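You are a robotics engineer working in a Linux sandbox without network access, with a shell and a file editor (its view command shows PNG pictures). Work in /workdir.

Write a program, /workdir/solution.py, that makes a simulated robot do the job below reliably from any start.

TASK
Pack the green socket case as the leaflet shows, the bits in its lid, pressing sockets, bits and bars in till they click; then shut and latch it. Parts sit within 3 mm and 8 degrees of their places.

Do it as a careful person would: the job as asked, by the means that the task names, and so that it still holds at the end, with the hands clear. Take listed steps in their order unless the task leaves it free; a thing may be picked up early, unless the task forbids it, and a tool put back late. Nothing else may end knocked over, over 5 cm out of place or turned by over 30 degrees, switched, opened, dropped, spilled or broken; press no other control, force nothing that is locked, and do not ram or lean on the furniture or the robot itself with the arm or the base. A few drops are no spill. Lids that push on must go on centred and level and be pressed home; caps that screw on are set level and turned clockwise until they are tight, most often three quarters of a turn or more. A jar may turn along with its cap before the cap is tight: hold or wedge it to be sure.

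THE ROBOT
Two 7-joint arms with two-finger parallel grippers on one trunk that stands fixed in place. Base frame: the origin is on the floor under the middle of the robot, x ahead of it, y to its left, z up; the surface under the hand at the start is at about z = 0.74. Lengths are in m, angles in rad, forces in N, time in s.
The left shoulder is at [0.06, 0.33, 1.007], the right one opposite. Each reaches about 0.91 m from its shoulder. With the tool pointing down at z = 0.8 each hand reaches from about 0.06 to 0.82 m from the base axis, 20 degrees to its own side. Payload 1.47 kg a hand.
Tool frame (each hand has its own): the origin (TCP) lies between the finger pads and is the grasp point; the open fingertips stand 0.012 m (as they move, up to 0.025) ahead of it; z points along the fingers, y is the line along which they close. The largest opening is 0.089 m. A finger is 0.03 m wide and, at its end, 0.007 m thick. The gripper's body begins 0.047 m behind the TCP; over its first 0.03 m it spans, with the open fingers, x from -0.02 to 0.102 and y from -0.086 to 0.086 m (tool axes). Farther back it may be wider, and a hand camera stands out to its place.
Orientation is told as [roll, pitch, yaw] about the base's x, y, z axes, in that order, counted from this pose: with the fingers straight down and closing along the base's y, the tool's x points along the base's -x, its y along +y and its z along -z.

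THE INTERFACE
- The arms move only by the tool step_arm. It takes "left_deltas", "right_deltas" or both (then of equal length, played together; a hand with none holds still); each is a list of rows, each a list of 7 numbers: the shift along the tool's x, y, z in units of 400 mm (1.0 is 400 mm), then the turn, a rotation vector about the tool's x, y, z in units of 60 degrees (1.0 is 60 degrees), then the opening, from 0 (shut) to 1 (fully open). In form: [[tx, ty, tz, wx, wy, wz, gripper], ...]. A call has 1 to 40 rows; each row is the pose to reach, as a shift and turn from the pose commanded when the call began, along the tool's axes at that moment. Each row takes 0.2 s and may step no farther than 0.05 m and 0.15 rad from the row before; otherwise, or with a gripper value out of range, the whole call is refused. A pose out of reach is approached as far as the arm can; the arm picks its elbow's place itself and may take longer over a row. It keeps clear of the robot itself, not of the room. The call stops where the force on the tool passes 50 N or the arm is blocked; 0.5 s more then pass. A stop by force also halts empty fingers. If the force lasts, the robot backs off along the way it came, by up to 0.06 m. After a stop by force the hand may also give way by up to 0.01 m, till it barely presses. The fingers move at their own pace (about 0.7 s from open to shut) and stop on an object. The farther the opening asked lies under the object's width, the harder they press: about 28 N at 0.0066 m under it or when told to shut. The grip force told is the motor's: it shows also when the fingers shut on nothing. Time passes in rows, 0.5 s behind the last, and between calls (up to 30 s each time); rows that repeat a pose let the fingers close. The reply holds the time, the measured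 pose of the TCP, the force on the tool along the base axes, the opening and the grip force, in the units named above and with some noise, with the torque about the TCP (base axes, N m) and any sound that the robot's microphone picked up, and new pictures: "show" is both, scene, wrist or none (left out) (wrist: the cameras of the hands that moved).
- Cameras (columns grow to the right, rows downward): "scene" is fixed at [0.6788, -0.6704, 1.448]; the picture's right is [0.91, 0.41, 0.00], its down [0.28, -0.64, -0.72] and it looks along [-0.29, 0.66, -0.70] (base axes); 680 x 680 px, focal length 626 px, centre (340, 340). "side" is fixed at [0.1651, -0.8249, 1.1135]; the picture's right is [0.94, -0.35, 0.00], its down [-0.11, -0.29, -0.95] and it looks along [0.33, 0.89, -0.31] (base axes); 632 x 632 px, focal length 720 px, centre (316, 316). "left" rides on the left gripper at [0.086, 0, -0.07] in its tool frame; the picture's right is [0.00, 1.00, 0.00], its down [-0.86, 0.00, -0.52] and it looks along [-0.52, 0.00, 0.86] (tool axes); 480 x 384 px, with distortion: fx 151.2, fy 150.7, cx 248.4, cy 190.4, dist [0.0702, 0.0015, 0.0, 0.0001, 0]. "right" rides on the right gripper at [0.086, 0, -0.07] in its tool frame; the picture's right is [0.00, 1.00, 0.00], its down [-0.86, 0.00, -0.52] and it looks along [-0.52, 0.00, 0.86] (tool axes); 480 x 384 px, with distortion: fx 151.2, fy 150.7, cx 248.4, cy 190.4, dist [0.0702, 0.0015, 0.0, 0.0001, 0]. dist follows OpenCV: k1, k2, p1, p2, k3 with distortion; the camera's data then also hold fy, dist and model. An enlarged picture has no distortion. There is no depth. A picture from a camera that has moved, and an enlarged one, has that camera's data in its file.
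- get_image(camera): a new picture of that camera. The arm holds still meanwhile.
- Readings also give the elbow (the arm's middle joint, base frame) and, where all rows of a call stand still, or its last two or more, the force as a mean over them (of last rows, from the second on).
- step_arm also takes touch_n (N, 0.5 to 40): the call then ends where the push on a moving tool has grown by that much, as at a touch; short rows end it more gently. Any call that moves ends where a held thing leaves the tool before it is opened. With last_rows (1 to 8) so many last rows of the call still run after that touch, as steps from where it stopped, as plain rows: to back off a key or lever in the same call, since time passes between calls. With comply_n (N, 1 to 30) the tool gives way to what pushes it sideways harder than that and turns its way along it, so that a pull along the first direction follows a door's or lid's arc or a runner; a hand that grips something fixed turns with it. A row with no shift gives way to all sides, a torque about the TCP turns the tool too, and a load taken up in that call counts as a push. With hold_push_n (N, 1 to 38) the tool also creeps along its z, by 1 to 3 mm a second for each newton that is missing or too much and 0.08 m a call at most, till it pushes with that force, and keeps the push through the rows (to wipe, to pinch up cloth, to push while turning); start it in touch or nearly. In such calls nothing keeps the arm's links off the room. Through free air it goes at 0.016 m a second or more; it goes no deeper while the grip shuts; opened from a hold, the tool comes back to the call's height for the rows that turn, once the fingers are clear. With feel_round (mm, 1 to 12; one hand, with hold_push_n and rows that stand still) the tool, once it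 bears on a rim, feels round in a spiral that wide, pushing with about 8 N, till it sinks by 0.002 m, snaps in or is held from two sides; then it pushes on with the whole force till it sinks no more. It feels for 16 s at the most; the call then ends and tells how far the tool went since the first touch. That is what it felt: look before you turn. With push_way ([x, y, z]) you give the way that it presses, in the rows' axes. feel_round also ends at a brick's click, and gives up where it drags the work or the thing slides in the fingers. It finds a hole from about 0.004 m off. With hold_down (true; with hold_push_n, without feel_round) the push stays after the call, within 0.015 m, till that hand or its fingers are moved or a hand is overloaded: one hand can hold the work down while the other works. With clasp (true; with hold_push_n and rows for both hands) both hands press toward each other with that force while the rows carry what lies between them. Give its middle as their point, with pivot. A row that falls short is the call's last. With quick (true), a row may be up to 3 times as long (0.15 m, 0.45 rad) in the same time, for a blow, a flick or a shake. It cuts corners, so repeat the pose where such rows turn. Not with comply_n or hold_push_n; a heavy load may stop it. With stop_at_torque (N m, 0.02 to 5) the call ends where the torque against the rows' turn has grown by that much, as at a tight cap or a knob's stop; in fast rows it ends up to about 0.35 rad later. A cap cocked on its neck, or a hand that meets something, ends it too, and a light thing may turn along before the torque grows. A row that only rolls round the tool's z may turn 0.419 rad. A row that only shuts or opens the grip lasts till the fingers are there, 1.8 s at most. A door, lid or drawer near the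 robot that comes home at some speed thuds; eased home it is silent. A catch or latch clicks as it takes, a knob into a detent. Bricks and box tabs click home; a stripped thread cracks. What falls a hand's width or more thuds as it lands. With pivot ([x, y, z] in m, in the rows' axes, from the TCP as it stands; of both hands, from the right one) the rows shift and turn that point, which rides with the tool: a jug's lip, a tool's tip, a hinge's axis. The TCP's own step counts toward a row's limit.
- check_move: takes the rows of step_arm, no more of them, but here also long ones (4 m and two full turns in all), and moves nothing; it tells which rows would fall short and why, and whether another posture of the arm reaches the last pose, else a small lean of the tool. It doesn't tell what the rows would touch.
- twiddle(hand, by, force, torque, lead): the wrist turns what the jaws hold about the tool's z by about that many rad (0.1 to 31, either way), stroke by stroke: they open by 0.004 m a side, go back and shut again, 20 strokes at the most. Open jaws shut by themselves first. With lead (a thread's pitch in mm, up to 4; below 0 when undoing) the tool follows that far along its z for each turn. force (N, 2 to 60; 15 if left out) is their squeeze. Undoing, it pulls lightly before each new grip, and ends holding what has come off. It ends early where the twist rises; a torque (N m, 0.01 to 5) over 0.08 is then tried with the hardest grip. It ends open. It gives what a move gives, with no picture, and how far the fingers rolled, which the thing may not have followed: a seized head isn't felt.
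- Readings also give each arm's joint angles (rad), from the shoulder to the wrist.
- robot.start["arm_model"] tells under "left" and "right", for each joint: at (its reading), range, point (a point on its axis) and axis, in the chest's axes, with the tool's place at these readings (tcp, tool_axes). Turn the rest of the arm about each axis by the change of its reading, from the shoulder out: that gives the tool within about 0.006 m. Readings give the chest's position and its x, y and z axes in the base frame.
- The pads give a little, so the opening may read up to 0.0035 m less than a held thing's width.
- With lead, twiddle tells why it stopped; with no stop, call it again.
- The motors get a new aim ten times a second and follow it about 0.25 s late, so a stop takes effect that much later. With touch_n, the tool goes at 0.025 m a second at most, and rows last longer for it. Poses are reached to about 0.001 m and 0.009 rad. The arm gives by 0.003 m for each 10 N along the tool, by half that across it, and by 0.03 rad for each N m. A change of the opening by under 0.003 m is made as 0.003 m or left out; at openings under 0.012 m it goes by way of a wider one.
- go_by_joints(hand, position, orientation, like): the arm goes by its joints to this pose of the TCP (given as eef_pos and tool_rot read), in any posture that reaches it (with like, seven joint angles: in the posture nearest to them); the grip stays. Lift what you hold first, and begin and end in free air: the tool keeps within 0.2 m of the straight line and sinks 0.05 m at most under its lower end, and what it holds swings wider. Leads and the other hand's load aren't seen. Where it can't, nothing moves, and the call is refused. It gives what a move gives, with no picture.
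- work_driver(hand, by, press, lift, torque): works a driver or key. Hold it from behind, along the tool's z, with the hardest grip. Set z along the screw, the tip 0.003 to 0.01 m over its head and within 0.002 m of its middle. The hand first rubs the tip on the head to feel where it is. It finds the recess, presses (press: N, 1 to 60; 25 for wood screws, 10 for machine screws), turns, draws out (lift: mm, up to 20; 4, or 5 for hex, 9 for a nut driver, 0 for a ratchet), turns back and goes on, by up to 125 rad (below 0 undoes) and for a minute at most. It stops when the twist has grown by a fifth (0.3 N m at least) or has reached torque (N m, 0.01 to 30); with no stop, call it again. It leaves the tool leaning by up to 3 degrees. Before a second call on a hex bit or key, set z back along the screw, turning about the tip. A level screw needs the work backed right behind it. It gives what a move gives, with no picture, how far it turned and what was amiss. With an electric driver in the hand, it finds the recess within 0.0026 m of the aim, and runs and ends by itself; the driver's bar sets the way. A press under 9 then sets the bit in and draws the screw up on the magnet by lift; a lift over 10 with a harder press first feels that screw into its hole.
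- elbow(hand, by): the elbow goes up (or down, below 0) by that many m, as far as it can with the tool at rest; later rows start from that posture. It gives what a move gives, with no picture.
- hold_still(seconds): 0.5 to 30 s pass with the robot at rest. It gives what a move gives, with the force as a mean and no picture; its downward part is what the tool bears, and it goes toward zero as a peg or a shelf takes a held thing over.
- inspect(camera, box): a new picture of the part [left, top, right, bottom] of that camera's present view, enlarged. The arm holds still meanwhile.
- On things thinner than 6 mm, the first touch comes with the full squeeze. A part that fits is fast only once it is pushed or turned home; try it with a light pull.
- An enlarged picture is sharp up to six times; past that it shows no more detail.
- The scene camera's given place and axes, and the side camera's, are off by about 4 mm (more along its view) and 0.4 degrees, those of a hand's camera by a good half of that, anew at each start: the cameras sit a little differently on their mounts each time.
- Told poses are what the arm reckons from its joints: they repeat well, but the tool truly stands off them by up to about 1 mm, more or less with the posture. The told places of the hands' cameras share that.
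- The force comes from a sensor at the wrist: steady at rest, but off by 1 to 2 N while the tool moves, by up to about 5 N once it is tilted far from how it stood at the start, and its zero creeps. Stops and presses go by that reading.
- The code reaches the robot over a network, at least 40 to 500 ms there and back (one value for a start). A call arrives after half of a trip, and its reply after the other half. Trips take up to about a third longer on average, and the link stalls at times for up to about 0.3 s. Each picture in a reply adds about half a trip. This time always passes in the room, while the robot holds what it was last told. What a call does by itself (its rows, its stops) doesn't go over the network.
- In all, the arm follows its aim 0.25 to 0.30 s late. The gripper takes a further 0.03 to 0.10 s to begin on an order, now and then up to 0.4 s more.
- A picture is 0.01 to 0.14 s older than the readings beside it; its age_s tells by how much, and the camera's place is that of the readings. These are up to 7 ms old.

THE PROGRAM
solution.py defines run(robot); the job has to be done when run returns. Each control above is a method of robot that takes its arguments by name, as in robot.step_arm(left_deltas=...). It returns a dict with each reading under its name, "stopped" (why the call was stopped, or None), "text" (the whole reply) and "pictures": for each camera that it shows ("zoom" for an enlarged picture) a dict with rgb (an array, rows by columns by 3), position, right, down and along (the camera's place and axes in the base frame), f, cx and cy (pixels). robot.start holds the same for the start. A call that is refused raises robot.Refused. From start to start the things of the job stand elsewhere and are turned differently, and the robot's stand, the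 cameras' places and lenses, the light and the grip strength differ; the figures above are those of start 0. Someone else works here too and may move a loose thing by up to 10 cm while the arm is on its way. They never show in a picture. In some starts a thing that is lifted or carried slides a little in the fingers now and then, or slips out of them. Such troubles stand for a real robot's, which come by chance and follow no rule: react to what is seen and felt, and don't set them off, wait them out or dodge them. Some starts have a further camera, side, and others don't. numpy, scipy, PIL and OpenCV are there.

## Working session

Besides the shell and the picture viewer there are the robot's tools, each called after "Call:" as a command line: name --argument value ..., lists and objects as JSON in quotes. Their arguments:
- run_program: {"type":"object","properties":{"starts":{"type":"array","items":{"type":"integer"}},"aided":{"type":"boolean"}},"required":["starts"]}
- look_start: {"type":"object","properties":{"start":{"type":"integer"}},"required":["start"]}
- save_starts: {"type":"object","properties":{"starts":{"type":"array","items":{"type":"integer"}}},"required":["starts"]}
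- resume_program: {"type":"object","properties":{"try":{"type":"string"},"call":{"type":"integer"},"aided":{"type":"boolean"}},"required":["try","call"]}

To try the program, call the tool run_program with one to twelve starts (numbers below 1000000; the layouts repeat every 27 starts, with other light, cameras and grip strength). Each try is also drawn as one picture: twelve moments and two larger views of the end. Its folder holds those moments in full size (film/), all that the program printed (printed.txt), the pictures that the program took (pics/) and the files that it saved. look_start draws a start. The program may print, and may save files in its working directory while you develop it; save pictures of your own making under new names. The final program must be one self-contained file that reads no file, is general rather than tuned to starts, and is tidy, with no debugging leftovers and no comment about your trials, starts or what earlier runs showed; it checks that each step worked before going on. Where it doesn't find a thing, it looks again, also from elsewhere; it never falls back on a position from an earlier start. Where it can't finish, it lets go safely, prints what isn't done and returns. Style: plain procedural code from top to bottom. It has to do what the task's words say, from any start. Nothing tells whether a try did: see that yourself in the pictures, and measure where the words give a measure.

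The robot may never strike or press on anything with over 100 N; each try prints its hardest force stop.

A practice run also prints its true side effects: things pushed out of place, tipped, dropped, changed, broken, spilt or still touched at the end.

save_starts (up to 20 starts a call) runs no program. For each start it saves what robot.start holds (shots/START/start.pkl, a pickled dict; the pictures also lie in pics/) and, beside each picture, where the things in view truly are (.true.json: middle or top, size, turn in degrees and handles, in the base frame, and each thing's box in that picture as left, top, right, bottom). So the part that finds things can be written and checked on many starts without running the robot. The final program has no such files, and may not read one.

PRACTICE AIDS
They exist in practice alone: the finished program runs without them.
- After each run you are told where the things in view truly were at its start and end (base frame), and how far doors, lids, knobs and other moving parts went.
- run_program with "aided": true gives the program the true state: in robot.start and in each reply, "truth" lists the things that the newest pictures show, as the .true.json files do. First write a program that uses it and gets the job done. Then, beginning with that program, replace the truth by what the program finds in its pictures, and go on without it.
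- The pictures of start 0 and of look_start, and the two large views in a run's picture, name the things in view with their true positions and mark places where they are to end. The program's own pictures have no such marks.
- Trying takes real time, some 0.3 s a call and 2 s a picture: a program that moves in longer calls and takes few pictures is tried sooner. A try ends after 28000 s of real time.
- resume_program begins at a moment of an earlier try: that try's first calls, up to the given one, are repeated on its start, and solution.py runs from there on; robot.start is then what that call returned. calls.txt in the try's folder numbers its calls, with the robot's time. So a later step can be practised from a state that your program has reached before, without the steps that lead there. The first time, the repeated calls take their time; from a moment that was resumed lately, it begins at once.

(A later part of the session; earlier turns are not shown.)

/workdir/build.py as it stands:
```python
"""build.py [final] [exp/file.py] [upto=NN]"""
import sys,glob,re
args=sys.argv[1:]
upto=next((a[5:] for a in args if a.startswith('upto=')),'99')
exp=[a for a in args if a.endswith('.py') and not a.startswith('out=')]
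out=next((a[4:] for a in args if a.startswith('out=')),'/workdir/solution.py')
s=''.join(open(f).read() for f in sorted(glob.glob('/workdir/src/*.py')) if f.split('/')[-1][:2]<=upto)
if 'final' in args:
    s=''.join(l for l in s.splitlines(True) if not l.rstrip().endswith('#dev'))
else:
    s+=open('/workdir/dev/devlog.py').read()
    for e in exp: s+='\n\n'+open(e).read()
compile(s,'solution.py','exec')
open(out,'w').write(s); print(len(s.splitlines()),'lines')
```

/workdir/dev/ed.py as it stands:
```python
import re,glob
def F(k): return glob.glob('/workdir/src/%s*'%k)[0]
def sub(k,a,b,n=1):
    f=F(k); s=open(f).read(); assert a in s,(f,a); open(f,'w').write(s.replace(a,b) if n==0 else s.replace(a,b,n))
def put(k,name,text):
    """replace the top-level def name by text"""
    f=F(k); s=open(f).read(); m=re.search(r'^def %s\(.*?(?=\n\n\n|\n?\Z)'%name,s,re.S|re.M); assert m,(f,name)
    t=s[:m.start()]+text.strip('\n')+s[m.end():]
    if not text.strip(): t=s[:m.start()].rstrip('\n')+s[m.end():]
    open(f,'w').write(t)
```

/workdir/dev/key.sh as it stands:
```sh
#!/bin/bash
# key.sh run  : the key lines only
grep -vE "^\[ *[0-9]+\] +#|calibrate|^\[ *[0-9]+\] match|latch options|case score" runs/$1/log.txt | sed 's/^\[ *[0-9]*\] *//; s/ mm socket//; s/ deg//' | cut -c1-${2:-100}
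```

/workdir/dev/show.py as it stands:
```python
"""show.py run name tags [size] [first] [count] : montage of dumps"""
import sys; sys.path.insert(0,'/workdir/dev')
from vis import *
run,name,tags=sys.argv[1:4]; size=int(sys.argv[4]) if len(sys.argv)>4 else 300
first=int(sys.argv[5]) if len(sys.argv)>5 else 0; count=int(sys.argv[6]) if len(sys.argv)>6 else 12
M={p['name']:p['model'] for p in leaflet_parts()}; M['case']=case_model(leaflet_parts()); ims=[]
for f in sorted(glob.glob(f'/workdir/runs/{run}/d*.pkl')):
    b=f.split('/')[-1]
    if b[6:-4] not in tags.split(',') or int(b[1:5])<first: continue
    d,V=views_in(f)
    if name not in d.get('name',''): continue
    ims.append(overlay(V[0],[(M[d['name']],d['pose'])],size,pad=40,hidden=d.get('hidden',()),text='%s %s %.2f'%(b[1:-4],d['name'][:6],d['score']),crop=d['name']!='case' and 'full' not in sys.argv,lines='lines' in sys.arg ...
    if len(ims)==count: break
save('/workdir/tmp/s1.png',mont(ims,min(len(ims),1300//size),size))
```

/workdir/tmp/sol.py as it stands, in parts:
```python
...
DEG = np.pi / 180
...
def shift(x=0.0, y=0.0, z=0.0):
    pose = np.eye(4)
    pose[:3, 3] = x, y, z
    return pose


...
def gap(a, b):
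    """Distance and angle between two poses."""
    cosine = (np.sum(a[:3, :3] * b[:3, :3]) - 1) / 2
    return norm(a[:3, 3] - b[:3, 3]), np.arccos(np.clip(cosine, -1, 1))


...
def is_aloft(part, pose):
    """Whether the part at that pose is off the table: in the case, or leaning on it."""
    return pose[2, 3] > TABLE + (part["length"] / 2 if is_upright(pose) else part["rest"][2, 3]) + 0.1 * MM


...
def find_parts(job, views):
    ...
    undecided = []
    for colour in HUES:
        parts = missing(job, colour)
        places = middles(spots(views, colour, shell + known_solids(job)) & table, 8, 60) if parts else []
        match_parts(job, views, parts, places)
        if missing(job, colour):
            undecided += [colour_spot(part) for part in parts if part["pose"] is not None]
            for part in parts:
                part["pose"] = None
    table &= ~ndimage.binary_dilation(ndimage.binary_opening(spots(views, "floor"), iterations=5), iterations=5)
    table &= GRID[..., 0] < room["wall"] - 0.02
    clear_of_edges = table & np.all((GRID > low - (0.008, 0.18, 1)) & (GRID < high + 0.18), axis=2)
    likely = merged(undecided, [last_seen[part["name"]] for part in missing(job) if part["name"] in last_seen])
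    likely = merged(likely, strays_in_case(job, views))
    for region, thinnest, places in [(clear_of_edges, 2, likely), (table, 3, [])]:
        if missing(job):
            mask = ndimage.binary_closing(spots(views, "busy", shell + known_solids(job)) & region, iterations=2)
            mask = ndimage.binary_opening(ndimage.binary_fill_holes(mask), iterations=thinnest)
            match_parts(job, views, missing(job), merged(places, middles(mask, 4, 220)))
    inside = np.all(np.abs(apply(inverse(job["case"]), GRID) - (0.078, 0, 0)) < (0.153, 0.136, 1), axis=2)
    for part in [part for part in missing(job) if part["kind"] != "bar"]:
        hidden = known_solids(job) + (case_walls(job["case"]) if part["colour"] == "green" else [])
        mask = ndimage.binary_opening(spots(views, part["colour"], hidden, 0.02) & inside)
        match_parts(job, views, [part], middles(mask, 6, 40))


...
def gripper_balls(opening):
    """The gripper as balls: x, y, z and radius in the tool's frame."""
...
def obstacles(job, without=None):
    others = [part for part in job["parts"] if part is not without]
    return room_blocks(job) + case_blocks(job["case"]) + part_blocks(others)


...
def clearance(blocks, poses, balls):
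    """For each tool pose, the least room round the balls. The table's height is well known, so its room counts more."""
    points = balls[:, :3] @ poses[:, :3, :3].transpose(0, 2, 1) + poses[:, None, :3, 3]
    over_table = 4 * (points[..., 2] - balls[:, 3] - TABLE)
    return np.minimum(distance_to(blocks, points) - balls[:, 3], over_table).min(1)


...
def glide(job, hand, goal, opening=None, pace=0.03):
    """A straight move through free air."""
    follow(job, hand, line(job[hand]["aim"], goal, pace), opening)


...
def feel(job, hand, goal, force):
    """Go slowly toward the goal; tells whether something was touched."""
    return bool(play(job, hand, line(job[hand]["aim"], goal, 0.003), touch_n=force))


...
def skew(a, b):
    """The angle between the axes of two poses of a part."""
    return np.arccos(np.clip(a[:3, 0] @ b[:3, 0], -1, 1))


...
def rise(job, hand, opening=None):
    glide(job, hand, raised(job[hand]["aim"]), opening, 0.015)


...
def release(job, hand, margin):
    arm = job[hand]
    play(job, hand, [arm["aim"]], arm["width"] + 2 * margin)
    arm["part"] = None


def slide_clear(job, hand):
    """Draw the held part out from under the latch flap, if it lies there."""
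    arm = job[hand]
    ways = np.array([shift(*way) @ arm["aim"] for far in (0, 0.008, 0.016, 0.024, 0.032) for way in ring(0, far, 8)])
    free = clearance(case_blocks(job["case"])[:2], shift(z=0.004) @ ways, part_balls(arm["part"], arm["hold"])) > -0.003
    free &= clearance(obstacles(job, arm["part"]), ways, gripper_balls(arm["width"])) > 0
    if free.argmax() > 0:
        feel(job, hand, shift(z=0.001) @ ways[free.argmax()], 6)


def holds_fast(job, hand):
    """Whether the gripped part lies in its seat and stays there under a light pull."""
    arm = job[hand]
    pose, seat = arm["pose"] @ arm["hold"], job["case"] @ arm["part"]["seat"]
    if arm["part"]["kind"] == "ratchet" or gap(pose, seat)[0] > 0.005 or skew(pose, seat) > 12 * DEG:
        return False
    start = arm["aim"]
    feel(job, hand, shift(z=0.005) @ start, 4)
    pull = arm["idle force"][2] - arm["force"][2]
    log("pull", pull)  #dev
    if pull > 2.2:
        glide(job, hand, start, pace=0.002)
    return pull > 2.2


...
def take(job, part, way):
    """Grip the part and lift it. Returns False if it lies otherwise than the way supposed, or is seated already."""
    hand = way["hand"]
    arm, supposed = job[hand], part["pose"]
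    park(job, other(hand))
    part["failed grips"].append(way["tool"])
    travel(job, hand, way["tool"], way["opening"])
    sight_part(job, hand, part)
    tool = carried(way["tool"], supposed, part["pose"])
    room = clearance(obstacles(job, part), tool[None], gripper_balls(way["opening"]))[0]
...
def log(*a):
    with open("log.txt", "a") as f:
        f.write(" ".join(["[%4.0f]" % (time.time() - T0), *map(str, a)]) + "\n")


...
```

```bash
cd /workdir && cat > tmp/e1.py <<'E'
import sys; sys.path.insert(0,'/workdir/dev')
from ed import *
put('70','holds_fast','''def holds_fast(job, hand):
    """Whether the gripped part stays in the case under a light pull."""
    arm = job[hand]
    start, extra_weight = arm["aim"], 2 if arm["part"]["kind"] == "ratchet" else 0
    feel(job, hand, shift(z=0.006) @ start, 5 + extra_weight)
    is_fast = arm["idle force"][2] - arm["force"][2] > 2.3 + extra_weight
    log("pull", arm["idle force"][2] - arm["force"][2])  #dev
    if is_fast:
        glide(job, hand, start, pace=0.002)
    return is_fast
''')
sub('70','''    part["pose"] = None
    part["failed grips"].pop()
    if holds_fast(job, hand):
        release(job, hand, 0.002)
        part["seated"], part["pose"] = True, job["case"] @ part["seat"]
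    else:
        slide_clear(job, hand)
    rise(job, hand)
    return not part["seated"]
''','''    pose, seat, part["pose"] = part["pose"], job["case"] @ part["seat"], None
    if is_aloft(part, pose) and holds_fast(job, hand):
        release(job, hand, 0.002)
        part["seated"] = part["kind"] != "ratchet" and gap(pose, seat)[0] < 0.005 and skew(pose, seat) < 12 * DEG
        part["pose"] = seat if part["seated"] else pose
    else:
        part["failed grips"].pop()
        slide_clear(job, hand)
    rise(job, hand)
    return arm["part"] is not None
''')
sub('70','or is seated already.','or holds fast.')
sub('70','''    free &= clearance(obstacles(job, arm["part"]), ways, gripper_balls(arm["width"])) > 0
''','''    free[1:] &= clearance(obstacles(job, arm["part"]), ways[1:], gripper_balls(arm["width"])) > 0
''')
E
python3 tmp/e1.py && python3 build.py && timeout 100 python3 dev/check.py
```

```text
2274 lines
checked
```

Call:
run_program --starts '[216,217,218,219,220,221,222,223,224,225]'

```text
start 216: the program ran to its end; ended at 1660 s after 1135 calls; force stops 2, the hardest at 50 N; side effects: none; picture: runs/030_start216/film.png
truly, at the start (base frame, m): green socket case middle [0.447, 0.04, 0.753], turned -88.0 degrees; large ratchet middle [0.607, -0.206, 0.753], turned -93.0 degrees; ten millimetre socket middle [0.329, 0.154, 0.748], turned 67.0 degrees; eleven millimetre socket middle [0.393, 0.301, 0.749], turned -73.0 degrees; twelve millimetre socket middle [0.674, 0.356, 0.749], turned 118.0 degrees; thirteen millimetre socket middle [0.468, 0.422, 0.75], turned 18.0 degrees; fourteen millimetre socket middle [0.717, 0.12, 0.75], turned -100.0 degrees; fifteen millimetre socket middle [0.544, 0.35, 0.751],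 turned -51.0 degrees; seventeen millimetre socket middle [0.443, 0.289, 0.752], turned -118.0 degrees; nineteen millimetre socket middle [0.36, 0.247, 0.755], turned 79.0 degrees; red bit socket middle [0.437, -0.341, 0.749], turned 49.0 degrees; orange bit socket middle [0.481, -0.194, 0.749], turned -36.0 degrees; yellow bit socket middle [0.348, -0.167, 0.749], turned 112.0 degrees; green bit socket middle [0.532, -0.361, 0.749], turned 130.0 degrees; blue bit socket middle [0.458, -0.256, 0.749], turned 56.0 degrees; purple bit socket middle [0.375, -0.347, 0.749], turned -4.0 degrees
truly, at the end (base frame, m): green socket case middle [0.446, 0.04, 0.753], turned -88.0 degrees; large ratchet middle [0.401, 0.032, 0.759], turned -88.0 degrees; ten millimetre socket middle [0.491, 0.151, 0.76], turned -169.0 degrees; eleven millimetre socket middle [0.492, 0.121, 0.76], turned 109.0 degrees; twelve millimetre socket middle [0.493, 0.091, 0.76], turned -63.0 degrees; thirteen millimetre socket middle [0.494, 0.06, 0.76], turned 161.0 degrees; fourteen millimetre socket middle [0.495, 0.029, 0.76], turned 173.0 degrees; fifteen millimetre socket middle [0.496, -0.002, 0.76], turned 132.0 degrees; seventeen millimetre socket middle [0.497, -0.034, 0.76], turned 102.0 degrees; nineteen millimetre socket middle [0.498, -0.065, 0.76], turned 80.0 degrees; red bit socket middle [0.444, 0.145, 0.777], turned 91.0 degrees; orange bit socket middle [0.445, 0.11, 0.777], turned 92.0 degrees; yellow bit socket middle [0.446, 0.075, 0.777], turned 93.0 degrees; green bit socket middle [0.447, 0.04, 0.777], turned 92.0 degrees; blue bit socket middle [0.449, 0.005, 0.777], turned 90.0 degrees; purple bit socket middle [0.45, -0.03, 0.777], turned 91.0 degrees
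Setback with the 10 mm socket: it has slipped out of the fingers
Setback with the 17 mm socket: the right hand was stopped: the arm fell short
Setback in freeing the right hand: it has slipped out of the fingers
Setback with the 17 mm socket: the 17 mm socket is not where it was
Setback with the 17 mm socket: the 17 mm socket is not where it was
The case is packed, shut and latched.

start 217: the program ran to its end; ended at 1493 s after 1048 calls; force stops 0; side effects: none; picture: runs/030_start217/film.png
truly, at the start (base frame, m): green socket case middle [0.488, 0.05, 0.753], turned -90.0 degrees; large ratchet middle [0.66, -0.282, 0.753], turned -94.0 degrees; ten millimetre socket middle [0.507, 0.253, 0.748], turned 87.0 degrees; eleven millimetre socket middle [0.529, 0.409, 0.749], turned -31.0 degrees; twelve millimetre socket middle [0.801, 0.352, 0.749], turned 35.0 degrees; thirteen millimetre socket middle [0.39, 0.402, 0.75], turned -84.0 degrees; fourteen millimetre socket middle [0.768, 0.298, 0.75], turned 145.0 degrees; fifteen millimetre socket middle [0.491, 0.303, 0.751], turned -75.0 degrees; seventeen millimetre socket middle [0.42, 0.246, 0.752], turned -122.0 degrees; nineteen millimetre socket middle [0.576, 0.347, 0.755], turned -37.0 degrees; red bit socket middle [0.594, -0.146, 0.749], turned -50.0 degrees; orange bit socket middle [0.411, -0.214, 0.749], turned -62.0 degrees; yellow bit socket middle [0.397, -0.128, 0.749], turned -99.0 degrees; green bit socket middle [0.55, -0.338, 0.749], turned -63.0 degrees; blue bit socket middle [0.48, -0.212, 0.749], turned -105.0 degrees; purple bit socket middle [0.385, 0.012, 0.749], turned -172.0 degrees
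truly, at the end (base frame, m): green socket case middle [0.485, 0.052, 0.753], turned -90.0 degrees; large ratchet middle [0.44, 0.046, 0.759], turned -90.0 degrees; ten millimetre socket middle [0.534, 0.161, 0.76], turned -63.0 degrees; eleven millimetre socket middle [0.534, 0.131, 0.76], turned -174.0 degrees; twelve millimetre socket middle [0.534, 0.101, 0.76], turned 143.0 degrees; thirteen millimetre socket middle [0.533, 0.07, 0.76], turned 95.0 degrees; fourteen millimetre socket middle [0.533, 0.039, 0.76], turned -36.0 degrees; fifteen millimetre socket middle [0.533, 0.007, 0.76], turned 106.0 degrees; seventeen millimetre socket middle [0.533, -0.024, 0.76], turned 57.0 degrees; nineteen millimetre socket middle [0.533, -0.056, 0.76], turned -37.0 degrees; red bit socket middle [0.487, 0.157, 0.777], turned 90.0 degrees; orange bit socket middle [0.487, 0.122, 0.777], turned 89.0 degrees; yellow bit socket middle [0.487, 0.087, 0.777], turned 89.0 degrees; green bit socket middle [0.486, 0.052, 0.777], turned 90.0 degrees; blue bit socket middle [0.486, 0.017, 0.777], turned 89.0 degrees; purple bit socket middle [0.486, -0.018, 0.777], turned 89.0 degrees
Setback with the 11 mm socket: the fingers did not close on the 11 mm socket
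Setback with the 11 mm socket: there is no bare table where the part was to be put down
Setback with the 12 mm socket: it has slipped out of the fingers
The case is packed, shut and latched.

start 218: the program ran to its end; ended at 1368 s after 1074 calls; force stops 0; side effects: none; picture: runs/030_start218/film.png
truly, at the start (base frame, m): green socket case middle [0.473, 0.113, 0.753], turned -97.0 degrees; large ratchet middle [0.621, -0.219, 0.753], turned -94.0 degrees; ten millimetre socket middle [0.568, 0.486, 0.748], turned -124.0 degrees; eleven millimetre socket middle [0.545, 0.316, 0.749], turned -62.0 degrees; twelve millimetre socket middle [0.661, 0.459, 0.749], turned 131.0 degrees; thirteen millimetre socket middle [0.346, 0.256, 0.75], turned 54.0 degrees; fourteen millimetre socket middle [0.427, 0.394, 0.75], turned 33.0 degrees; fifteen millimetre socket middle [0.376, 0.322, 0.751], turned 125.0 degrees; seventeen millimetre socket middle [0.503, 0.406, 0.752], turned 180.0 degrees; nineteen millimetre socket middle [0.489, 0.343, 0.755], turned 22.0 degrees; red bit socket middle [0.454, -0.126, 0.749], turned 167.0 degrees; orange bit socket middle [0.399, -0.073, 0.749], turned 98.0 degrees; yellow bit socket middle [0.324, -0.109, 0.749], turned 1.0 degrees; green bit socket middle [0.357, -0.263, 0.749], turned -127.0 degrees; blue bit socket middle [0.355, -0.17, 0.749], turned 103.0 degrees; purple bit socket middle [0.443, -0.276, 0.749], turned -34.0 degrees
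truly, at the end (base frame, m): green socket case middle [0.47, 0.114, 0.753], turned -97.0 degrees; large ratchet middle [0.424, 0.114, 0.759], turned -97.0 degrees; ten millimetre socket middle [0.531, 0.217, 0.76], turned 49.0 degrees; eleven millimetre socket middle [0.528, 0.187, 0.76], turned 113.0 degrees; twelve millimetre socket middle [0.524, 0.157, 0.76], turned -86.0 degrees; thirteen millimetre socket middle [0.52, 0.127, 0.76], turned -133.0 degrees; fourteen millimetre socket middle [0.517, 0.096, 0.76], turned 180.0 degrees; fifteen millimetre socket middle [0.513, 0.065, 0.76], turned 178.0 degrees; seventeen millimetre socket middle [0.509, 0.033, 0.76], turned 47.0 degrees; nineteen millimetre socket middle [0.505, 0.002, 0.76], turned 15.0 degrees; red bit socket middle [0.484, 0.218, 0.777], turned 83.0 degrees; orange bit socket middle [0.48, 0.183, 0.777], turned 84.0 degrees; yellow bit socket middle [0.476, 0.149, 0.777], turned 84.0 degrees; green bit socket middle [0.472, 0.114, 0.777], turned 84.0 degrees; blue bit socket middle [0.467, 0.079, 0.777], turned 84.0 degrees; purple bit socket middle [0.463, 0.044, 0.777], turned 84.0 degrees
Setback with the 14 mm socket: it has slipped out of the fingers
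Setback with the 15 mm socket: there is no bare table where the part was to be put down
Setback with the 17 mm socket: the fingers did not close on the 17 mm socket
Setback with the red bit: it has slipped out of the fingers
The case is packed, shut and latched.

start 219: the program ran to its end; ended at 1502 s after 1108 calls; force stops 0; side effects: none; picture: runs/030_start219/film.png
truly, at the start (base frame, m): green socket case middle [0.495, 0.105, 0.753], turned -94.0 degrees; large ratchet middle [0.681, -0.173, 0.753], turned -90.0 degrees; ten millimetre socket middle [0.685, 0.358, 0.748], turned 43.0 degrees; eleven millimetre socket middle [0.467, 0.316, 0.749], turned -82.0 degrees; twelve millimetre socket middle [0.776, 0.064, 0.749], turned 19.0 degrees; thirteen millimetre socket middle [0.373, 0.358, 0.75], turned 35.0 degrees; fourteen millimetre socket middle [0.609, 0.354, 0.75], turned 110.0 degrees; fifteen millimetre socket middle [0.793, 0.406, 0.751], turned -144.0 degrees; seventeen millimetre socket middle [0.552, 0.366, 0.752], turned 171.0 degrees; nineteen millimetre socket middle [0.772, 0.256, 0.755], turned 51.0 degrees; red bit socket middle [0.38, 0.134, 0.749], turned -172.0 degrees; orange bit socket middle [0.406, -0.182, 0.749], turned -1.0 degrees; yellow bit socket middle [0.539, -0.164, 0.749], turned -32.0 degrees; green bit socket middle [0.537, -0.286, 0.749], turned 127.0 degrees; blue bit socket middle [0.38, 0.067, 0.749], turned -11.0 degrees; purple bit socket middle [0.479, -0.137, 0.749], turned -137.0 degrees
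truly, at the end (base frame, m): green socket case middle [0.519, 0.132, 0.753], turned -98.0 degrees; large ratchet middle [0.472, 0.134, 0.759], turned -98.0 degrees; ten millimetre socket middle [0.582, 0.234, 0.76], turned -117.0 degrees; eleven millimetre socket middle [0.578, 0.204, 0.76], turned 105.0 degrees; twelve millimetre socket middle [0.574, 0.174, 0.76], turned 56.0 degrees; thirteen millimetre socket middle [0.569, 0.144, 0.76], turned -77.0 degrees; fourteen millimetre socket middle [0.565, 0.113, 0.76], turned -63.0 degrees; fifteen millimetre socket middle [0.56, 0.082, 0.76], turned 73.0 degrees; seventeen millimetre socket middle [0.556, 0.051, 0.76], turned 30.0 degrees; nineteen millimetre socket middle [0.551, 0.019, 0.76], turned 59.0 degrees; red bit socket middle [0.535, 0.236, 0.777], turned 82.0 degrees; orange bit socket middle [0.53, 0.201, 0.777], turned 82.0 degrees; yellow bit socket middle [0.525, 0.167, 0.777], turned 84.0 degrees; green bit socket middle [0.52, 0.132, 0.777], turned 83.0 degrees; blue bit socket middle [0.515, 0.097, 0.777], turned 83.0 degrees; purple bit socket middle [0.51, 0.063, 0.777], turned 83.0 degrees
Setback with the 17 mm socket: it has slipped out of the fingers
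Setback with the long bar: it has slipped out of the fingers
The case is packed, shut and latched.

start 220: the program ran to its end; ended at 2316 s after 1992 calls; force stops 0; side effects: none; picture: runs/030_start220/film.png
truly, at the start (base frame, m): green socket case middle [0.491, -0.016, 0.753], turned -88.0 degrees; large ratchet middle [0.664, -0.298, 0.753], turned -91.0 degrees; ten millimetre socket middle [0.593, 0.252, 0.748], turned -69.0 degrees; eleven millimetre socket middle [0.66, 0.241, 0.749], turned -57.0 degrees; twelve millimetre socket middle [0.628, 0.34, 0.749], turned -86.0 degrees; thirteen millimetre socket middle [0.383, 0.093, 0.75], turned 89.0 degrees; fourteen millimetre socket middle [0.431, 0.166, 0.75], turned -12.0 degrees; fifteen millimetre socket middle [0.671, 0.174, 0.751], turned 154.0 degrees; seventeen millimetre socket middle [0.555, 0.183, 0.752], turned 132.0 degrees; nineteen millimetre socket middle [0.684, 0.34, 0.755], turned -123.0 degrees; red bit socket middle [0.457, -0.292, 0.749], turned 35.0 degrees; orange bit socket middle [0.618, -0.165, 0.749], turned 89.0 degrees; yellow bit socket middle [0.455, -0.203, 0.749], turned 160.0 degrees; green bit socket middle [0.505, -0.375, 0.749], turned 132.0 degrees; blue bit socket middle [0.417, -0.38, 0.749], turned 155.0 degrees; purple bit socket middle [0.531, -0.259, 0.749], turned 81.0 degrees
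truly, at the end (base frame, m): green socket case middle [0.489, -0.016, 0.753], turned -88.0 degrees; large ratchet middle [0.443, -0.024, 0.759], turned -88.0 degrees; ten millimetre socket middle [0.534, 0.096, 0.76], turned 112.0 degrees; eleven millimetre socket middle [0.535, 0.066, 0.76], turned 153.0 degrees; twelve millimetre socket middle [0.536, 0.035, 0.76], turned 75.0 degrees; thirteen millimetre socket middle [0.537, 0.004, 0.76], turned -120.0 degrees; fourteen millimetre socket middle [0.457, 0.192, 0.75], turned -12.0 degrees; fifteen millimetre socket middle [0.539, -0.058, 0.76], turned -86.0 degrees; seventeen millimetre socket middle [0.54, -0.089, 0.76], turned -106.0 degrees; nineteen millimetre socket middle [0.541, -0.121, 0.76], turned -121.0 degrees; red bit socket middle [0.643, 0.094, 0.757], turned 92.0 degrees; orange bit socket middle [0.644, 0.059, 0.757], turned 92.0 degrees; yellow bit socket middle [0.645, 0.024, 0.757], turned 93.0 degrees; green bit socket middle [0.646, -0.011, 0.757], turned 92.0 degrees; blue bit socket middle [0.647, -0.046, 0.757], turned 91.0 degrees; purple bit socket middle [0.649, -0.081, 0.757], turned 92.0 degrees
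Setback with the 12 mm socket: the fingers did not close on the 12 mm socket
Setback with the 14 mm socket: the 14 mm socket is not where it was
Setback with the 14 mm socket: the 14 mm socket is not where it was
Setback with the 14 mm socket: the 14 mm socket is not where it was
Setback with the 14 mm socket: the 14 mm socket is not where it was
Setback with the 14 mm socket: the 14 mm socket is not where it was
Setback with the 14 mm socket: the 14 mm socket is not where it was
Setback with the 14 mm socket: the 14 mm socket is not where it was
Setback with the 17 mm socket: there is no bare table where the part was to be put down
Setback in freeing the left hand: there is no bare table where the part was to be put down
Setback with the 17 mm socket: the 17 mm socket is not where it was
Setback with the 17 mm socket: the 17 mm socket is not where it was
Setback with the 14 mm socket: the 14 mm socket is not where it was
Setback with the 14 mm socket: the 14 mm socket is not where it was
Setback with the 14 mm socket: the 14 mm socket is not where it was
Setback with the 14 mm socket: the 14 mm socket is not where it was
Setback with the 14 mm socket: the 14 mm socket is not where it was
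Setback with the 14 mm socket: the 14 mm socket is not where it was
Setback with the 14 mm socket: the 14 mm socket is not where it was
Setback with the 14 mm socket: the 14 mm socket is not where it was
Setback with the 14 mm socket: the 14 mm socket is not where it was
Setback with the 14 mm socket: the 14 mm socket is not where it was
Setback with the 14 mm socket: the 14 mm socket is not where it was
Setback with the 14 mm socket: the 14 mm socket is not where it was
Setback with the 14 mm socket: the 14 mm socket is not where it was
Setback with the 14 mm socket: the 14 mm socket is not where it was
Not done: the case is still open, and these are not packed: 14 mm socket

start 221: the program ran to its end; ended at 1450 s after 1115 calls; force stops 1, the hardest at 50 N; side effects: none; picture: runs/030_start221/film.png
truly, at the start (base frame, m): green socket case middle [0.381, -0.005, 0.753], turned -92.0 degrees; large ratchet middle [0.585, -0.296, 0.753], turned -87.0 degrees; ten millimetre socket middle [0.262, -0.005, 0.748], turned 80.0 degrees; eleven millimetre socket middle [0.502, 0.331, 0.749], turned -160.0 degrees; twelve millimetre socket middle [0.607, 0.27, 0.749], turned -58.0 degrees; thirteen millimetre socket middle [0.501, 0.275, 0.75], turned -65.0 degrees; fourteen millimetre socket middle [0.704, 0.138, 0.75], turned -88.0 degrees; fifteen millimetre socket middle [0.658, 0.068, 0.751], turned 98.0 degrees; seventeen millimetre socket middle [0.383, 0.319, 0.752], turned 118.0 degrees; nineteen millimetre socket middle [0.437, 0.31, 0.755], turned 10.0 degrees; red bit socket middle [0.314, -0.251, 0.749], turned -111.0 degrees; orange bit socket middle [0.459, -0.178, 0.749], turned -118.0 degrees; yellow bit socket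 middle [0.38, -0.185, 0.749], turned 101.0 degrees; green bit socket middle [0.443, -0.339, 0.749], turned -83.0 degrees; blue bit socket middle [0.375, -0.434, 0.749], turned -54.0 degrees; purple bit socket middle [0.342, -0.312, 0.749], turned 61.0 degrees
truly, at the end (base frame, m): green socket case middle [0.377, -0.004, 0.753], turned -92.0 degrees; large ratchet middle [0.331, -0.008, 0.759], turned -92.0 degrees; ten millimetre socket middle [0.429, 0.104, 0.76], turned -133.0 degrees; eleven millimetre socket middle [0.428, 0.074, 0.76], turned 46.0 degrees; twelve millimetre socket middle [0.427, 0.044, 0.76], turned 120.0 degrees; thirteen millimetre socket middle [0.426, 0.013, 0.76], turned 113.0 degrees; fourteen millimetre socket middle [0.425, -0.018, 0.76], turned 90.0 degrees; fifteen millimetre socket middle [0.424, -0.049, 0.76], turned -84.0 degrees; seventeen millimetre socket middle [0.423, -0.081, 0.76], turned -30.0 degrees; nineteen millimetre socket middle [0.422, -0.113, 0.76], turned 8.0 degrees; red bit socket middle [0.382, 0.101, 0.777], turned 88.0 degrees; orange bit socket middle [0.381, 0.066, 0.777], turned 90.0 degrees; yellow bit socket middle [0.379, 0.031, 0.777], turned 87.0 degrees; green bit socket middle [0.378, -0.004, 0.777], turned 88.0 degrees; blue bit socket middle [0.377, -0.039, 0.777], turned 88.0 degrees; purple bit socket middle [0.376, -0.074, 0.777], turned 88.0 degrees
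Setback with the 17 mm socket: it has slipped out of the fingers
Setback with the 19 mm socket: the 19 mm socket is not where it was
Setback with the short bar: the short bar is not where it was
Setback with the green bit: it has slipped out of the fingers
The case is packed, shut and latched.

start 222: the program ran to its end; ended at 1095 s after 880 calls; force stops 1, the hardest at 50 N; side effects: none; picture: runs/030_start222/film.png
truly, at the start (base frame, m): green socket case middle [0.525, -0.096, 0.753], turned -97.0 degrees; large ratchet middle [0.685, -0.485, 0.753], turned -87.0 degrees; ten millimetre socket middle [0.397, -0.112, 0.748], turned -103.0 degrees; eleven millimetre socket middle [0.386, -0.168, 0.749], turned 175.0 degrees; twelve millimetre socket middle [0.497, 0.188, 0.749], turned 93.0 degrees; thirteen millimetre socket middle [0.392, 0.088, 0.75], turned -143.0 degrees; fourteen millimetre socket middle [0.706, 0.088, 0.75], turned -173.0 degrees; fifteen millimetre socket middle [0.467, 0.119, 0.751], turned -87.0 degrees; seventeen millimetre socket middle [0.621, 0.166, 0.752], turned 177.0 degrees; nineteen millimetre socket middle [0.626, 0.116, 0.755], turned -103.0 degrees; red bit socket middle [0.391, -0.027, 0.749], turned -175.0 degrees; orange bit socket middle [0.568, -0.402, 0.749], turned 169.0 degrees; yellow bit socket middle [0.511, -0.287, 0.749], turned 59.0 degrees; green bit socket middle [0.474, -0.429, 0.749], turned 121.0 degrees; blue bit socket middle [0.374, -0.222, 0.749], turned 147.0 degrees; purple bit socket middle [0.652, -0.305, 0.749], turned 30.0 degrees
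truly, at the end (base frame, m): green socket case middle [0.523, -0.096, 0.753], turned -97.0 degrees; large ratchet middle [0.477, -0.096, 0.759], turned -97.0 degrees; ten millimetre socket middle [0.584, 0.008, 0.76], turned 69.0 degrees; eleven millimetre socket middle [0.581, -0.022, 0.76], turned 18.0 degrees; twelve millimetre socket middle [0.577, -0.053, 0.76], turned -96.0 degrees; thirteen millimetre socket middle [0.573, -0.083, 0.76], turned 29.0 degrees; fourteen millimetre socket middle [0.57, -0.114, 0.76], turned -1.0 degrees; fifteen millimetre socket middle [0.566, -0.145, 0.76], turned 86.0 degrees; seventeen millimetre socket middle [0.562, -0.176, 0.76], turned -100.0 degrees; nineteen millimetre socket middle [0.559, -0.208, 0.76], turned -109.0 degrees; red bit socket middle [0.537, 0.008, 0.777], turned 83.0 degrees; orange bit socket middle [0.533, -0.027, 0.777], turned 84.0 degrees; yellow bit socket middle [0.529, -0.061, 0.777], turned 82.0 degrees; green bit socket middle [0.525, -0.096, 0.777], turned 84.0 degrees; blue bit socket middle [0.52, -0.131, 0.777], turned 84.0 degrees; purple bit socket middle [0.516, -0.166, 0.777], turned 83.0 degrees
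The case is packed, shut and latched.

start 223: the program ran to its end; ended at 1812 s after 1457 calls; force stops 1, the hardest at 50 N; side effects: none; picture: runs/030_start223/film.png
truly, at the start (base frame, m): green socket case middle [0.439, -0.1, 0.753], turned -90.0 degrees; large ratchet middle [0.626, -0.346, 0.753], turned -94.0 degrees; ten millimetre socket middle [0.483, 0.138, 0.748], turned 152.0 degrees; eleven millimetre socket middle [0.529, 0.1, 0.749], turned 91.0 degrees; twelve millimetre socket middle [0.407, 0.138, 0.749], turned 81.0 degrees; thirteen millimetre socket middle [0.522, 0.205, 0.75], turned -56.0 degrees; fourteen millimetre socket middle [0.584, 0.087, 0.75], turned -5.0 degrees; fifteen millimetre socket middle [0.454, 0.231, 0.751], turned 151.0 degrees; seventeen millimetre socket middle [0.715, -0.01, 0.752], turned 114.0 degrees; nineteen millimetre socket middle [0.717, 0.249, 0.755], turned -177.0 degrees; red bit socket middle [0.501, -0.351, 0.749], turned -177.0 degrees; orange bit socket middle [0.504, -0.298, 0.749], turned 95.0 degrees; yellow bit socket middle [0.374, -0.468, 0.749], turned 63.0 degrees; green bit socket middle [0.401, -0.303, 0.749], turned 10.0 degrees; blue bit socket middle [0.391, -0.391, 0.749], turned -144.0 degrees; purple bit socket middle [0.327, -0.356, 0.749], turned 93.0 degrees
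truly, at the end (base frame, m): green socket case middle [0.407, -0.101, 0.753], turned -89.0 degrees; large ratchet middle [0.361, -0.107, 0.759], turned -89.0 degrees; ten millimetre socket middle [0.454, 0.01, 0.76], turned -25.0 degrees; eleven millimetre socket middle [0.454, -0.021, 0.76], turned -89.0 degrees; twelve millimetre socket middle [0.454, -0.051, 0.76], turned -99.0 degrees; thirteen millimetre socket middle [0.455, -0.082, 0.76], turned 125.0 degrees; fourteen millimetre socket middle [0.455, -0.113, 0.76], turned 141.0 degrees; fifteen millimetre socket middle [0.456, -0.144, 0.76], turned -26.0 degrees; seventeen millimetre socket middle [0.456, -0.176, 0.76], turned -50.0 degrees; nineteen millimetre socket middle [0.456, -0.207, 0.76], turned -176.0 degrees; red bit socket middle [0.407, 0.004, 0.777], turned 90.0 degrees; orange bit socket middle [0.407, -0.031, 0.777], turned 91.0 degrees; yellow bit socket middle [0.408, -0.066, 0.777], turned 90.0 degrees; green bit socket middle [0.408, -0.101, 0.777], turned 91.0 degrees; blue bit socket middle [0.408, -0.136, 0.777], turned 91.0 degrees; purple bit socket middle [0.409, -0.171, 0.777], turned 91.0 degrees
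Setback with the 14 mm socket: it has slipped out of the fingers
Setback with the 14 mm socket: it has slipped out of the fingers
Setback with the 17 mm socket: it has slipped out of the fingers
Setback with the 17 mm socket: it has slipped out of the fingers
Setback with the 17 mm socket: it has slipped out of the fingers
Setback with the long bar: the long bar is not where it was
Setback with the short bar: the short bar is not where it was
Setback with the red bit: the fingers did not close on the red bit
Setback with the green bit: the case is not where it was
Setback with the blue bit: it has slipped out of the fingers
The case is packed, shut and latched.

start 224: the program ran to its end; ended at 1407 s after 991 calls; force stops 4, the hardest at 50 N; side effects: none; picture: runs/030_start224/film.png
truly, at the start (base frame, m): green socket case middle [0.45, -0.04, 0.753], turned -87.0 degrees; large ratchet middle [0.629, -0.316, 0.753], turned -95.0 degrees; ten millimetre socket middle [0.482, 0.245, 0.748], turned -149.0 degrees; eleven millimetre socket middle [0.614, 0.201, 0.749], turned -86.0 degrees; twelve millimetre socket middle [0.508, 0.14, 0.749], turned -72.0 degrees; thirteen millimetre socket middle [0.493, 0.299, 0.75], turned -119.0 degrees; fourteen millimetre socket middle [0.722, 0.085, 0.75], turned -44.0 degrees; fifteen millimetre socket middle [0.358, 0.174, 0.751], turned 172.0 degrees; seventeen millimetre socket middle [0.703, 0.168, 0.752], turned 51.0 degrees; nineteen millimetre socket middle [0.395, 0.227, 0.755], turned 116.0 degrees; red bit socket middle [0.435, -0.377, 0.749], turned 55.0 degrees; orange bit socket middle [0.501, -0.41, 0.749], turned -31.0 degrees; yellow bit socket middle [0.409, -0.323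, 0.749], turned -81.0 degrees; green bit socket middle [0.495, -0.228, 0.749], turned -65.0 degrees; blue bit socket middle [0.335, -0.191, 0.749], turned -175.0 degrees; purple bit socket middle [0.406, -0.269, 0.749], turned -156.0 degrees
truly, at the end (base frame, m): green socket case middle [0.449, -0.04, 0.753], turned -87.0 degrees; large ratchet middle [0.404, -0.048, 0.759], turned -87.0 degrees; ten millimetre socket middle [0.493, 0.072, 0.76], turned 154.0 degrees; eleven millimetre socket middle [0.494, 0.042, 0.76], turned 97.0 degrees; twelve millimetre socket middle [0.495, 0.011, 0.76], turned 107.0 degrees; thirteen millimetre socket middle [0.497, -0.02, 0.76], turned 63.0 degrees; fourteen millimetre socket middle [0.498, -0.051, 0.76], turned 57.0 degrees; fifteen millimetre socket middle [0.5, -0.082, 0.76], turned -67.0 degrees; seventeen millimetre socket middle [0.501, -0.113, 0.76], turned -126.0 degrees; nineteen millimetre socket middle [0.503, -0.145, 0.76], turned 119.0 degrees; red bit socket middle [0.446, 0.064, 0.777], turned 92.0 degrees; orange bit socket middle [0.448, 0.03, 0.777], turned 92.0 degrees; yellow bit socket middle [0.449, -0.005, 0.777], turned 94.0 degrees; green bit socket middle [0.451, -0.04, 0.777], turned 92.0 degrees; blue bit socket middle [0.453, -0.075, 0.777], turned 93.0 degrees; purple bit socket middle [0.454, -0.11, 0.777], turned 93.0 degrees
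Setback with the 12 mm socket: the fingers met something over the 12 mm socket
Setback with the 14 mm socket: the fingers did not close on the 14 mm socket
The case is packed, shut and latched.

start 225: the program ran to its end; ended at 1517 s after 1118 calls; force stops 0; side effects: none; picture: runs/030_start225/film.png
truly, at the start (base frame, m): green socket case middle [0.502, 0.024, 0.753], turned -87.0 degrees; large ratchet middle [0.673, -0.291, 0.753], turned -93.0 degrees; ten millimetre socket middle [0.368, 0.119, 0.748], turned -160.0 degrees; eleven millimetre socket middle [0.635, 0.333, 0.749], turned 117.0 degrees; twelve millimetre socket middle [0.701, 0.309, 0.749], turned -174.0 degrees; thirteen millimetre socket middle [0.58, 0.211, 0.75], turned 162.0 degrees; fourteen millimetre socket middle [0.387, -0.01, 0.75], turned 64.0 degrees; fifteen millimetre socket middle [0.499, 0.25, 0.751], turned -23.0 degrees; seventeen millimetre socket middle [0.39, 0.264, 0.752], turned -60.0 degrees; nineteen millimetre socket middle [0.379, 0.362, 0.755], turned -41.0 degrees; red bit socket middle [0.417, -0.185, 0.749], turned -135.0 degrees; orange bit socket middle [0.457, -0.289, 0.749], turned -44.0 degrees; yellow bit socket middle [0.379, -0.086, 0.749], turned -29.0 degrees; green bit socket middle [0.59, -0.26, 0.749], turned 5.0 degrees; blue bit socket middle [0.535, -0.22, 0.749], turned 82.0 degrees; purple bit socket middle [0.467, -0.21, 0.749], turned -178.0 degrees
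truly, at the end (base frame, m): green socket case middle [0.458, 0.021, 0.753], turned -86.0 degrees; large ratchet middle [0.414, 0.013, 0.759], turned -86.0 degrees; ten millimetre socket middle [0.499, 0.135, 0.76], turned 51.0 degrees; eleven millimetre socket middle [0.501, 0.104, 0.76], turned -62.0 degrees; twelve millimetre socket middle [0.503, 0.074, 0.76], turned 69.0 degrees; thirteen millimetre socket middle [0.505, 0.043, 0.76], turned -46.0 degrees; fourteen millimetre socket middle [0.507, 0.012, 0.76], turned -112.0 degrees; fifteen millimetre socket middle [0.509, -0.019, 0.76], turned 99.0 degrees; seventeen millimetre socket middle [0.511, -0.05, 0.76], turned 154.0 degrees; nineteen millimetre socket middle [0.514, -0.082, 0.76], turned -37.0 degrees; red bit socket middle [0.452, 0.126, 0.777], turned 93.0 degrees; orange bit socket middle [0.455, 0.091, 0.777], turned 94.0 degrees; yellow bit socket middle [0.457, 0.057, 0.777], turned 93.0 degrees; green bit socket middle [0.459, 0.022, 0.777], turned 93.0 degrees; blue bit socket middle [0.462, -0.013, 0.777], turned 92.0 degrees; purple bit socket middle [0.464, -0.048, 0.777], turned 95.0 degrees
Setback with the long bar: the left hand was stopped: the arm fell short
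Setback with the long bar: the long bar is not where it was
Setback with the long bar: the long bar is not where it was
Setback with the short bar: it has slipped out of the fingers
Setback with the short bar: the short bar is not where it was
The case is packed, shut and latched.
```

```bash
cd /workdir; dev/key.sh 030_start220 110 | grep -A3 "move 14" | head -24; ls runs/030_start220 | grep sight | sed -n 9,16p | tr '\n' ' '; timeout 200 python3 dev/show.py 030_start220 "14 mm" sight 420 0 3 lines
```

```text
--- move 14 left (0 0) cost 6.6 (456.0 192.0 750.2)
sight 14 (-1.6 -1.4 0.0) 0.2 0.60
held 14 (-0.7 -0.2 0.7) 0.1 0.63
put down at (-0.9)
--- move 14 left (0 -35) cost 3.5 (504.0 160.0 755.0)
sight 14 (0.7 0.2 0.0) 1.6 0.44
!!!!! the 14 is not where it was
survey (493.6 -16.6 740.0) []
--- move 14 left (-0 -35) cost 5.0 (504.0 160.0 755.0)
sight 14 (-1.5 -0.8 0.0) 1.3 0.44
!!!!! the 14 is not where it was
survey (493.9 -16.5 740.0) []
--- move 14 left (0 -35) cost 7.9 (488.0 240.0 750.2)
case (-0.1 1.7 -1.0) -0.1 0.79
sight 14 (-2.4 13.2 -17.1) 174.4 0.26
!!!!! the 14 is not where it was
--
--- move 14 left (0 55) cost 9.2 (456.0 192.0 750.2)
case (-1.0 -0.2 -0.5) -0.0 0.80
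sight 14 (-0.2 -9.3 -2.4) 26.4 0.44
!!!!! the 14 is not where it was
--
--- move 14 left (0 0) cost 0.2 seat
case (0.3 2.0 -1.0) -0.2 0.80
d0275_sight.pkl d0291_sight.pkl d0331_sight.pkl d0345_sight.pkl d0393_sight.pkl d0446_sight.pkl d0499_sight.pkl d0552_sight.pkl 
```

View /workdir/tmp/s1.png

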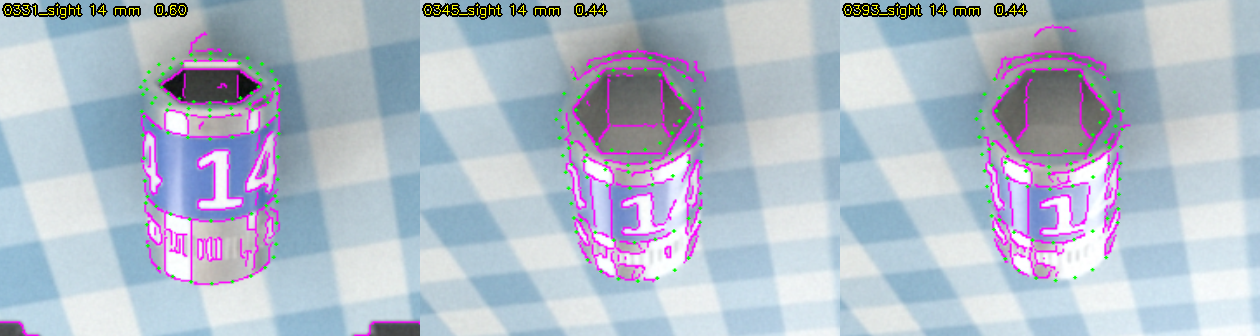

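```bash
cd /workdir && cat > dev/sb.sh <<'E'
#!/bin/bash
# sb.sh RUN PATTERN before [after] [width]: log lines round setbacks
grep -B$3 -A${4:-0} "!!!!!.*$2" runs/$1/log.txt | sed 's/^\[ *[0-9]*\] *//; s/ M ([^)]*)//; s/stops so far: [0-9]*, the hardest at [0-9]* N//; s/stopped in row \([0-9]*\) ([a-z]* hand):/row \1/; s/ mm socket//; s/ deg//' | if [ -z "$Q" ]; then sed 's/ q ([^)]*)//'; else cat; fi | cut -c1-${5:-150}
E
chmod +x dev/sb.sh; for s in 216 225; do echo == $s; Q=1 dev/sb.sh 030_start$s "fell short" 4 3 330; done; for s in 217 218 220 223 224; do echo == $s; dev/sb.sh 030_start$s "did not close" 6 0 120; done
```

```text
== 216
#448 t639 r n1 (434.8 271.9 771.2) (-118 -0 55) err (0.3 -0.5 -0.0) F (0.9 -1.3 0.7) w 23.7/0.0 g28 q (0.72 0.97 0.38 1.84 0.12 -0.58 -0.43)  
#449 t641 r n5 (434.5 272.1 834.8) (-118 -0 55) err (0.0 -0.3 -0.2) F (0.9 -1.2 0.2) w 23.7/0.0 g28 q (0.72 0.79 0.37 1.91 0.17 -0.48 -0.41)  
#450 t650 r n40 (423.5 -133.8 859.4) (-27 -0 -35) err (0.2 0.7 -0.3) F (0.6 -0.4 -0.7) w 23.7/0.0 g28 q (1.93 0.84 -1.45 2.12 -2.63 -0.62 0.75)  
#451 t653 r n14 (433.6 123.2 843.5) (-26 -0 -35) err (-5.2 -141.4 8.5) F (0.7 -1.2 -0.9) w 23.7/0.0 g28 q (1.31 1.46 -1.38 0.45 -2.39 -1.45 1.35)  right hand out of reach, approached as far as the arm can: row 10 (row 10: the arm is stretched; short by 0.026 m and 0.0 rad) | 
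!!!!! the right hand was stopped: the arm fell short
#452 t654 l n1 (299.6 499.8 1029.6) (132 -0 0) err (-0.4 -0.2 -0.4) F (-0.5 0.4 0.4) w 0.0/0.0 g23 q (-0.64 -0.64 0.02 2.43 0.01 1.36 -1.47)  
#453 t655 r n1 (433.4 124.1 844.1) (-26 0 -35) err (-0.2 0.9 0.6) F (0.5 -1.1 -0.8) w 23.7/0.0 g28 q (1.31 1.45 -1.38 0.45 -2.39 -1.45 1.35)  
#454 t658 r n9 (423.7 -99.3 836.5) (-26 0 -35) err (0.9 36.1 1.5) F (0.6 -0.9 -0.3) w 0.0/0.0 g23 q (1.91 0.99 -1.44 2.06 -2.44 -0.68 0.68)   | row 8 the held thing left the tool; the commanded pose is now the measured one
== 225
case (4.8 -0.8 -0.3) 0.1 0.75
#480 t655 l n1 (568.3 29.7 864.6) (3 -0 0) err (-0.1 0.2 -0.4) F (0.2 -0.1 -0.5) w 80.1/80.0 g0 q (0.49 0.50 0.05 1.66 -0.03 0.98 -2.53)  
refused it found no way there; nothing moved
#482 t659 l n12 (720.6 42.6 840.4) (76 -0 0) err (-30.6 -2.4 5.4) F (-0.5 0.2 -0.2) w 49.9/50.0 g0 q (0.43 1.27 -0.13 0.41 0.12 1.47 -1.43)  left hand out of reach, approached as far as the arm can: row 11 (row 11: the arm is stretched; short by 0.016 m and 0.122 rad)
!!!!! the left hand was stopped: the arm fell short
#483 t660 l n1 (720.4 42.5 840.1) (76 -0 0) err (-0.2 -0.1 -0.3) F (-0.1 0.3 -0.3) w 49.9/50.0 g0 q (0.43 1.27 -0.13 0.41 0.12 1.47 -1.43)  
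#484 t660 r n1 (299.7 -500.0 1029.9) (-132 0 0) err (-0.3 0.0 -0.1) F (0.5 -0.5 -0.3) w 35.6/35.7 g0 q (-0.64 -0.64 0.01 2.43 0.01 1.36 -1.47)  
--- draw 0.011
== 217
#105 t148 l n1 (539.0 402.3 800.3) (149 -0 -35) err (0.4 -0.7 -0.0) F (0.7 -0.4 0.2) w 30.1/30.0 g0  
#106 t149 l n1 (537.9 403.4 799.9) (149 -0 -35) err (-0.7 0.4 -0.4) F (0.4 -0.6 0.2) w 30.1/30.0 g0  
#107 t150 l n1 (538.8 402.4 800.2) (149 -0 -35) err (0.2 -0.6 -0.1) F (0.6 -0.4 -0.1) w 30.1/30.0 g0  
#108 t153 l n11 (538.7 402.9 770.5) (149 -0 -35) err (0.1 -0.1 0.2) F (0.6 -0.4 0.2) w 30.1/30.0 g0 {'touch_n': 5} 
#109 t155 l n1 (538.8 402.8 770.8) (149 -0 -35) err (0.2 -0.2 0.5) F (0.4 -0.5 0.1) w 0.0/0.0 g23  
#110 t156 l n1 (538.8 402.9 770.8) (149 -0 -35) err (0.2 -0.1 0.5) F (0.6 -0.5 0.2) w 30.1/30.0 g0  
!!!!! the fingers did not close on the 11
== 218
#485 t622 l n2 (491.4 408.9 834.7) (-1 0 -35) err (0.7 0.3 -0.3) F (-0.5 0.2 1.0) w 36.0/36.0 g0  
sight 17 (1.3 -2.2 0.0) 0.5 0.65
#487 t623 l n3 (491.9 406.4 803.5) (-0 0 -35) err (-0.1 0.1 0.2) F (-0.2 0.3 1.0) w 36.0/36.0 g0  
#488 t626 l n11 (491.9 406.0 773.3) (-0 0 -35) err (-0.1 -0.3 0.0) F (-0.2 0.3 1.0) w 36.0/36.0 g0 {'touch_n': 5} 
#489 t628 l n1 (491.8 406.0 773.4) (-0 0 -35) err (-0.2 -0.3 0.1) F (-0.1 0.2 1.1) w 0.0/0.0 g22  
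#490 t629 l n1 (491.8 406.0 773.4) (-0 0 -35) err (-0.2 -0.3 0.1) F (-0.3 0.2 1.0) w 36.0/36.0 g0  
!!!!! the fingers did not close on the 17
== 220
#166 t217 l n2 (627.9 328.6 834.5) (91 0 -35) err (-0.2 0.3 -0.5) F (0.4 -0.9 0.0) w 30.8/30.5 g0  
sight 12 (0.3 -0.4 0.0) 2.9 0.63
#168 t218 l n3 (629.1 328.5 801.2) (94 -0 -35) err (0.0 0.5 0.6) F (0.4 -0.8 0.2) w 30.8/30.5 g0  
#169 t221 l n11 (629.3 327.8 770.6) (94 -0 -35) err (0.2 -0.2 0.0) F (0.4 -0.8 0.1) w 30.8/30.5 g0 {'touch_n': 5} 
#170 t222 l n1 (629.3 327.7 770.7) (94 -0 -35) err (0.2 -0.3 0.1) F (0.4 -0.8 0.1) w 0.0/0.0 g23  
#171 t223 l n1 (629.3 327.7 770.7) (94 -0 -35) err (0.2 -0.3 0.1) F (0.4 -0.8 0.0) w 30.8/30.5 g0  
!!!!! the fingers did not close on the 12
== 223
#972 t1257 r n2 (501.0 -352.6 834.7) (92 0 -0) err (-0.5 -0.3 -0.3) F (0.3 -0.2 0.5) w 28.8/29.3 g0  
sight red bit (-0.6 3.2 0.0) 1.7 0.72
#974 t1259 r n3 (500.4 -349.0 798.4) (93 0 -0) err (-0.4 0.1 -0.2) F (0.6 -0.2 0.4) w 28.8/29.3 g0  
#975 t1262 r n11 (500.9 -349.2 769.1) (93 0 -0) err (0.1 -0.1 0.5) F (0.6 -0.3 0.5) w 28.8/29.3 g0 {'touch_n': 5} 
#976 t1263 r n1 (500.8 -349.2 769.0) (93 0 -0) err (0.0 -0.1 0.4) F (0.5 -0.1 0.7) w 0.0/0.0 g23  
#977 t1264 r n1 (500.8 -349.2 769.0) (93 0 -0) err (0.0 -0.1 0.4) F (0.4 -0.2 0.5) w 28.8/29.3 g0  
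!!!!! the fingers did not close on the red bit
== 224
#322 t461 l n2 (721.1 85.6 835.4) (-44 -0 -20) err (-0.1 0.0 0.4) F (0.9 0.1 0.0) w 32.0/32.5 g0  
sight 14 (-0.1 0.6 0.0) 0.3 0.66
#324 t463 l n3 (721.4 85.7 802.9) (-44 -0 -20) err (0.3 -0.4 0.1) F (0.7 0.1 -0.1) w 32.0/32.5 g0  
#325 t466 l n11 (720.6 85.8 772.5) (-44 -0 -20) err (-0.5 -0.3 -0.3) F (0.8 0.0 0.0) w 32.0/32.5 g0 {'touch_n': 5} 
#326 t467 l n1 (720.6 85.8 772.7) (-44 -0 -20) err (-0.5 -0.3 -0.1) F (0.8 -0.1 0.2) w 0.0/0.0 g22  
#327 t469 l n1 (720.6 85.9 772.7) (-44 -0 -20) err (-0.5 -0.2 -0.1) F (0.8 0.1 0.2) w 32.0/32.5 g0  
!!!!! the fingers did not close on the 14
```

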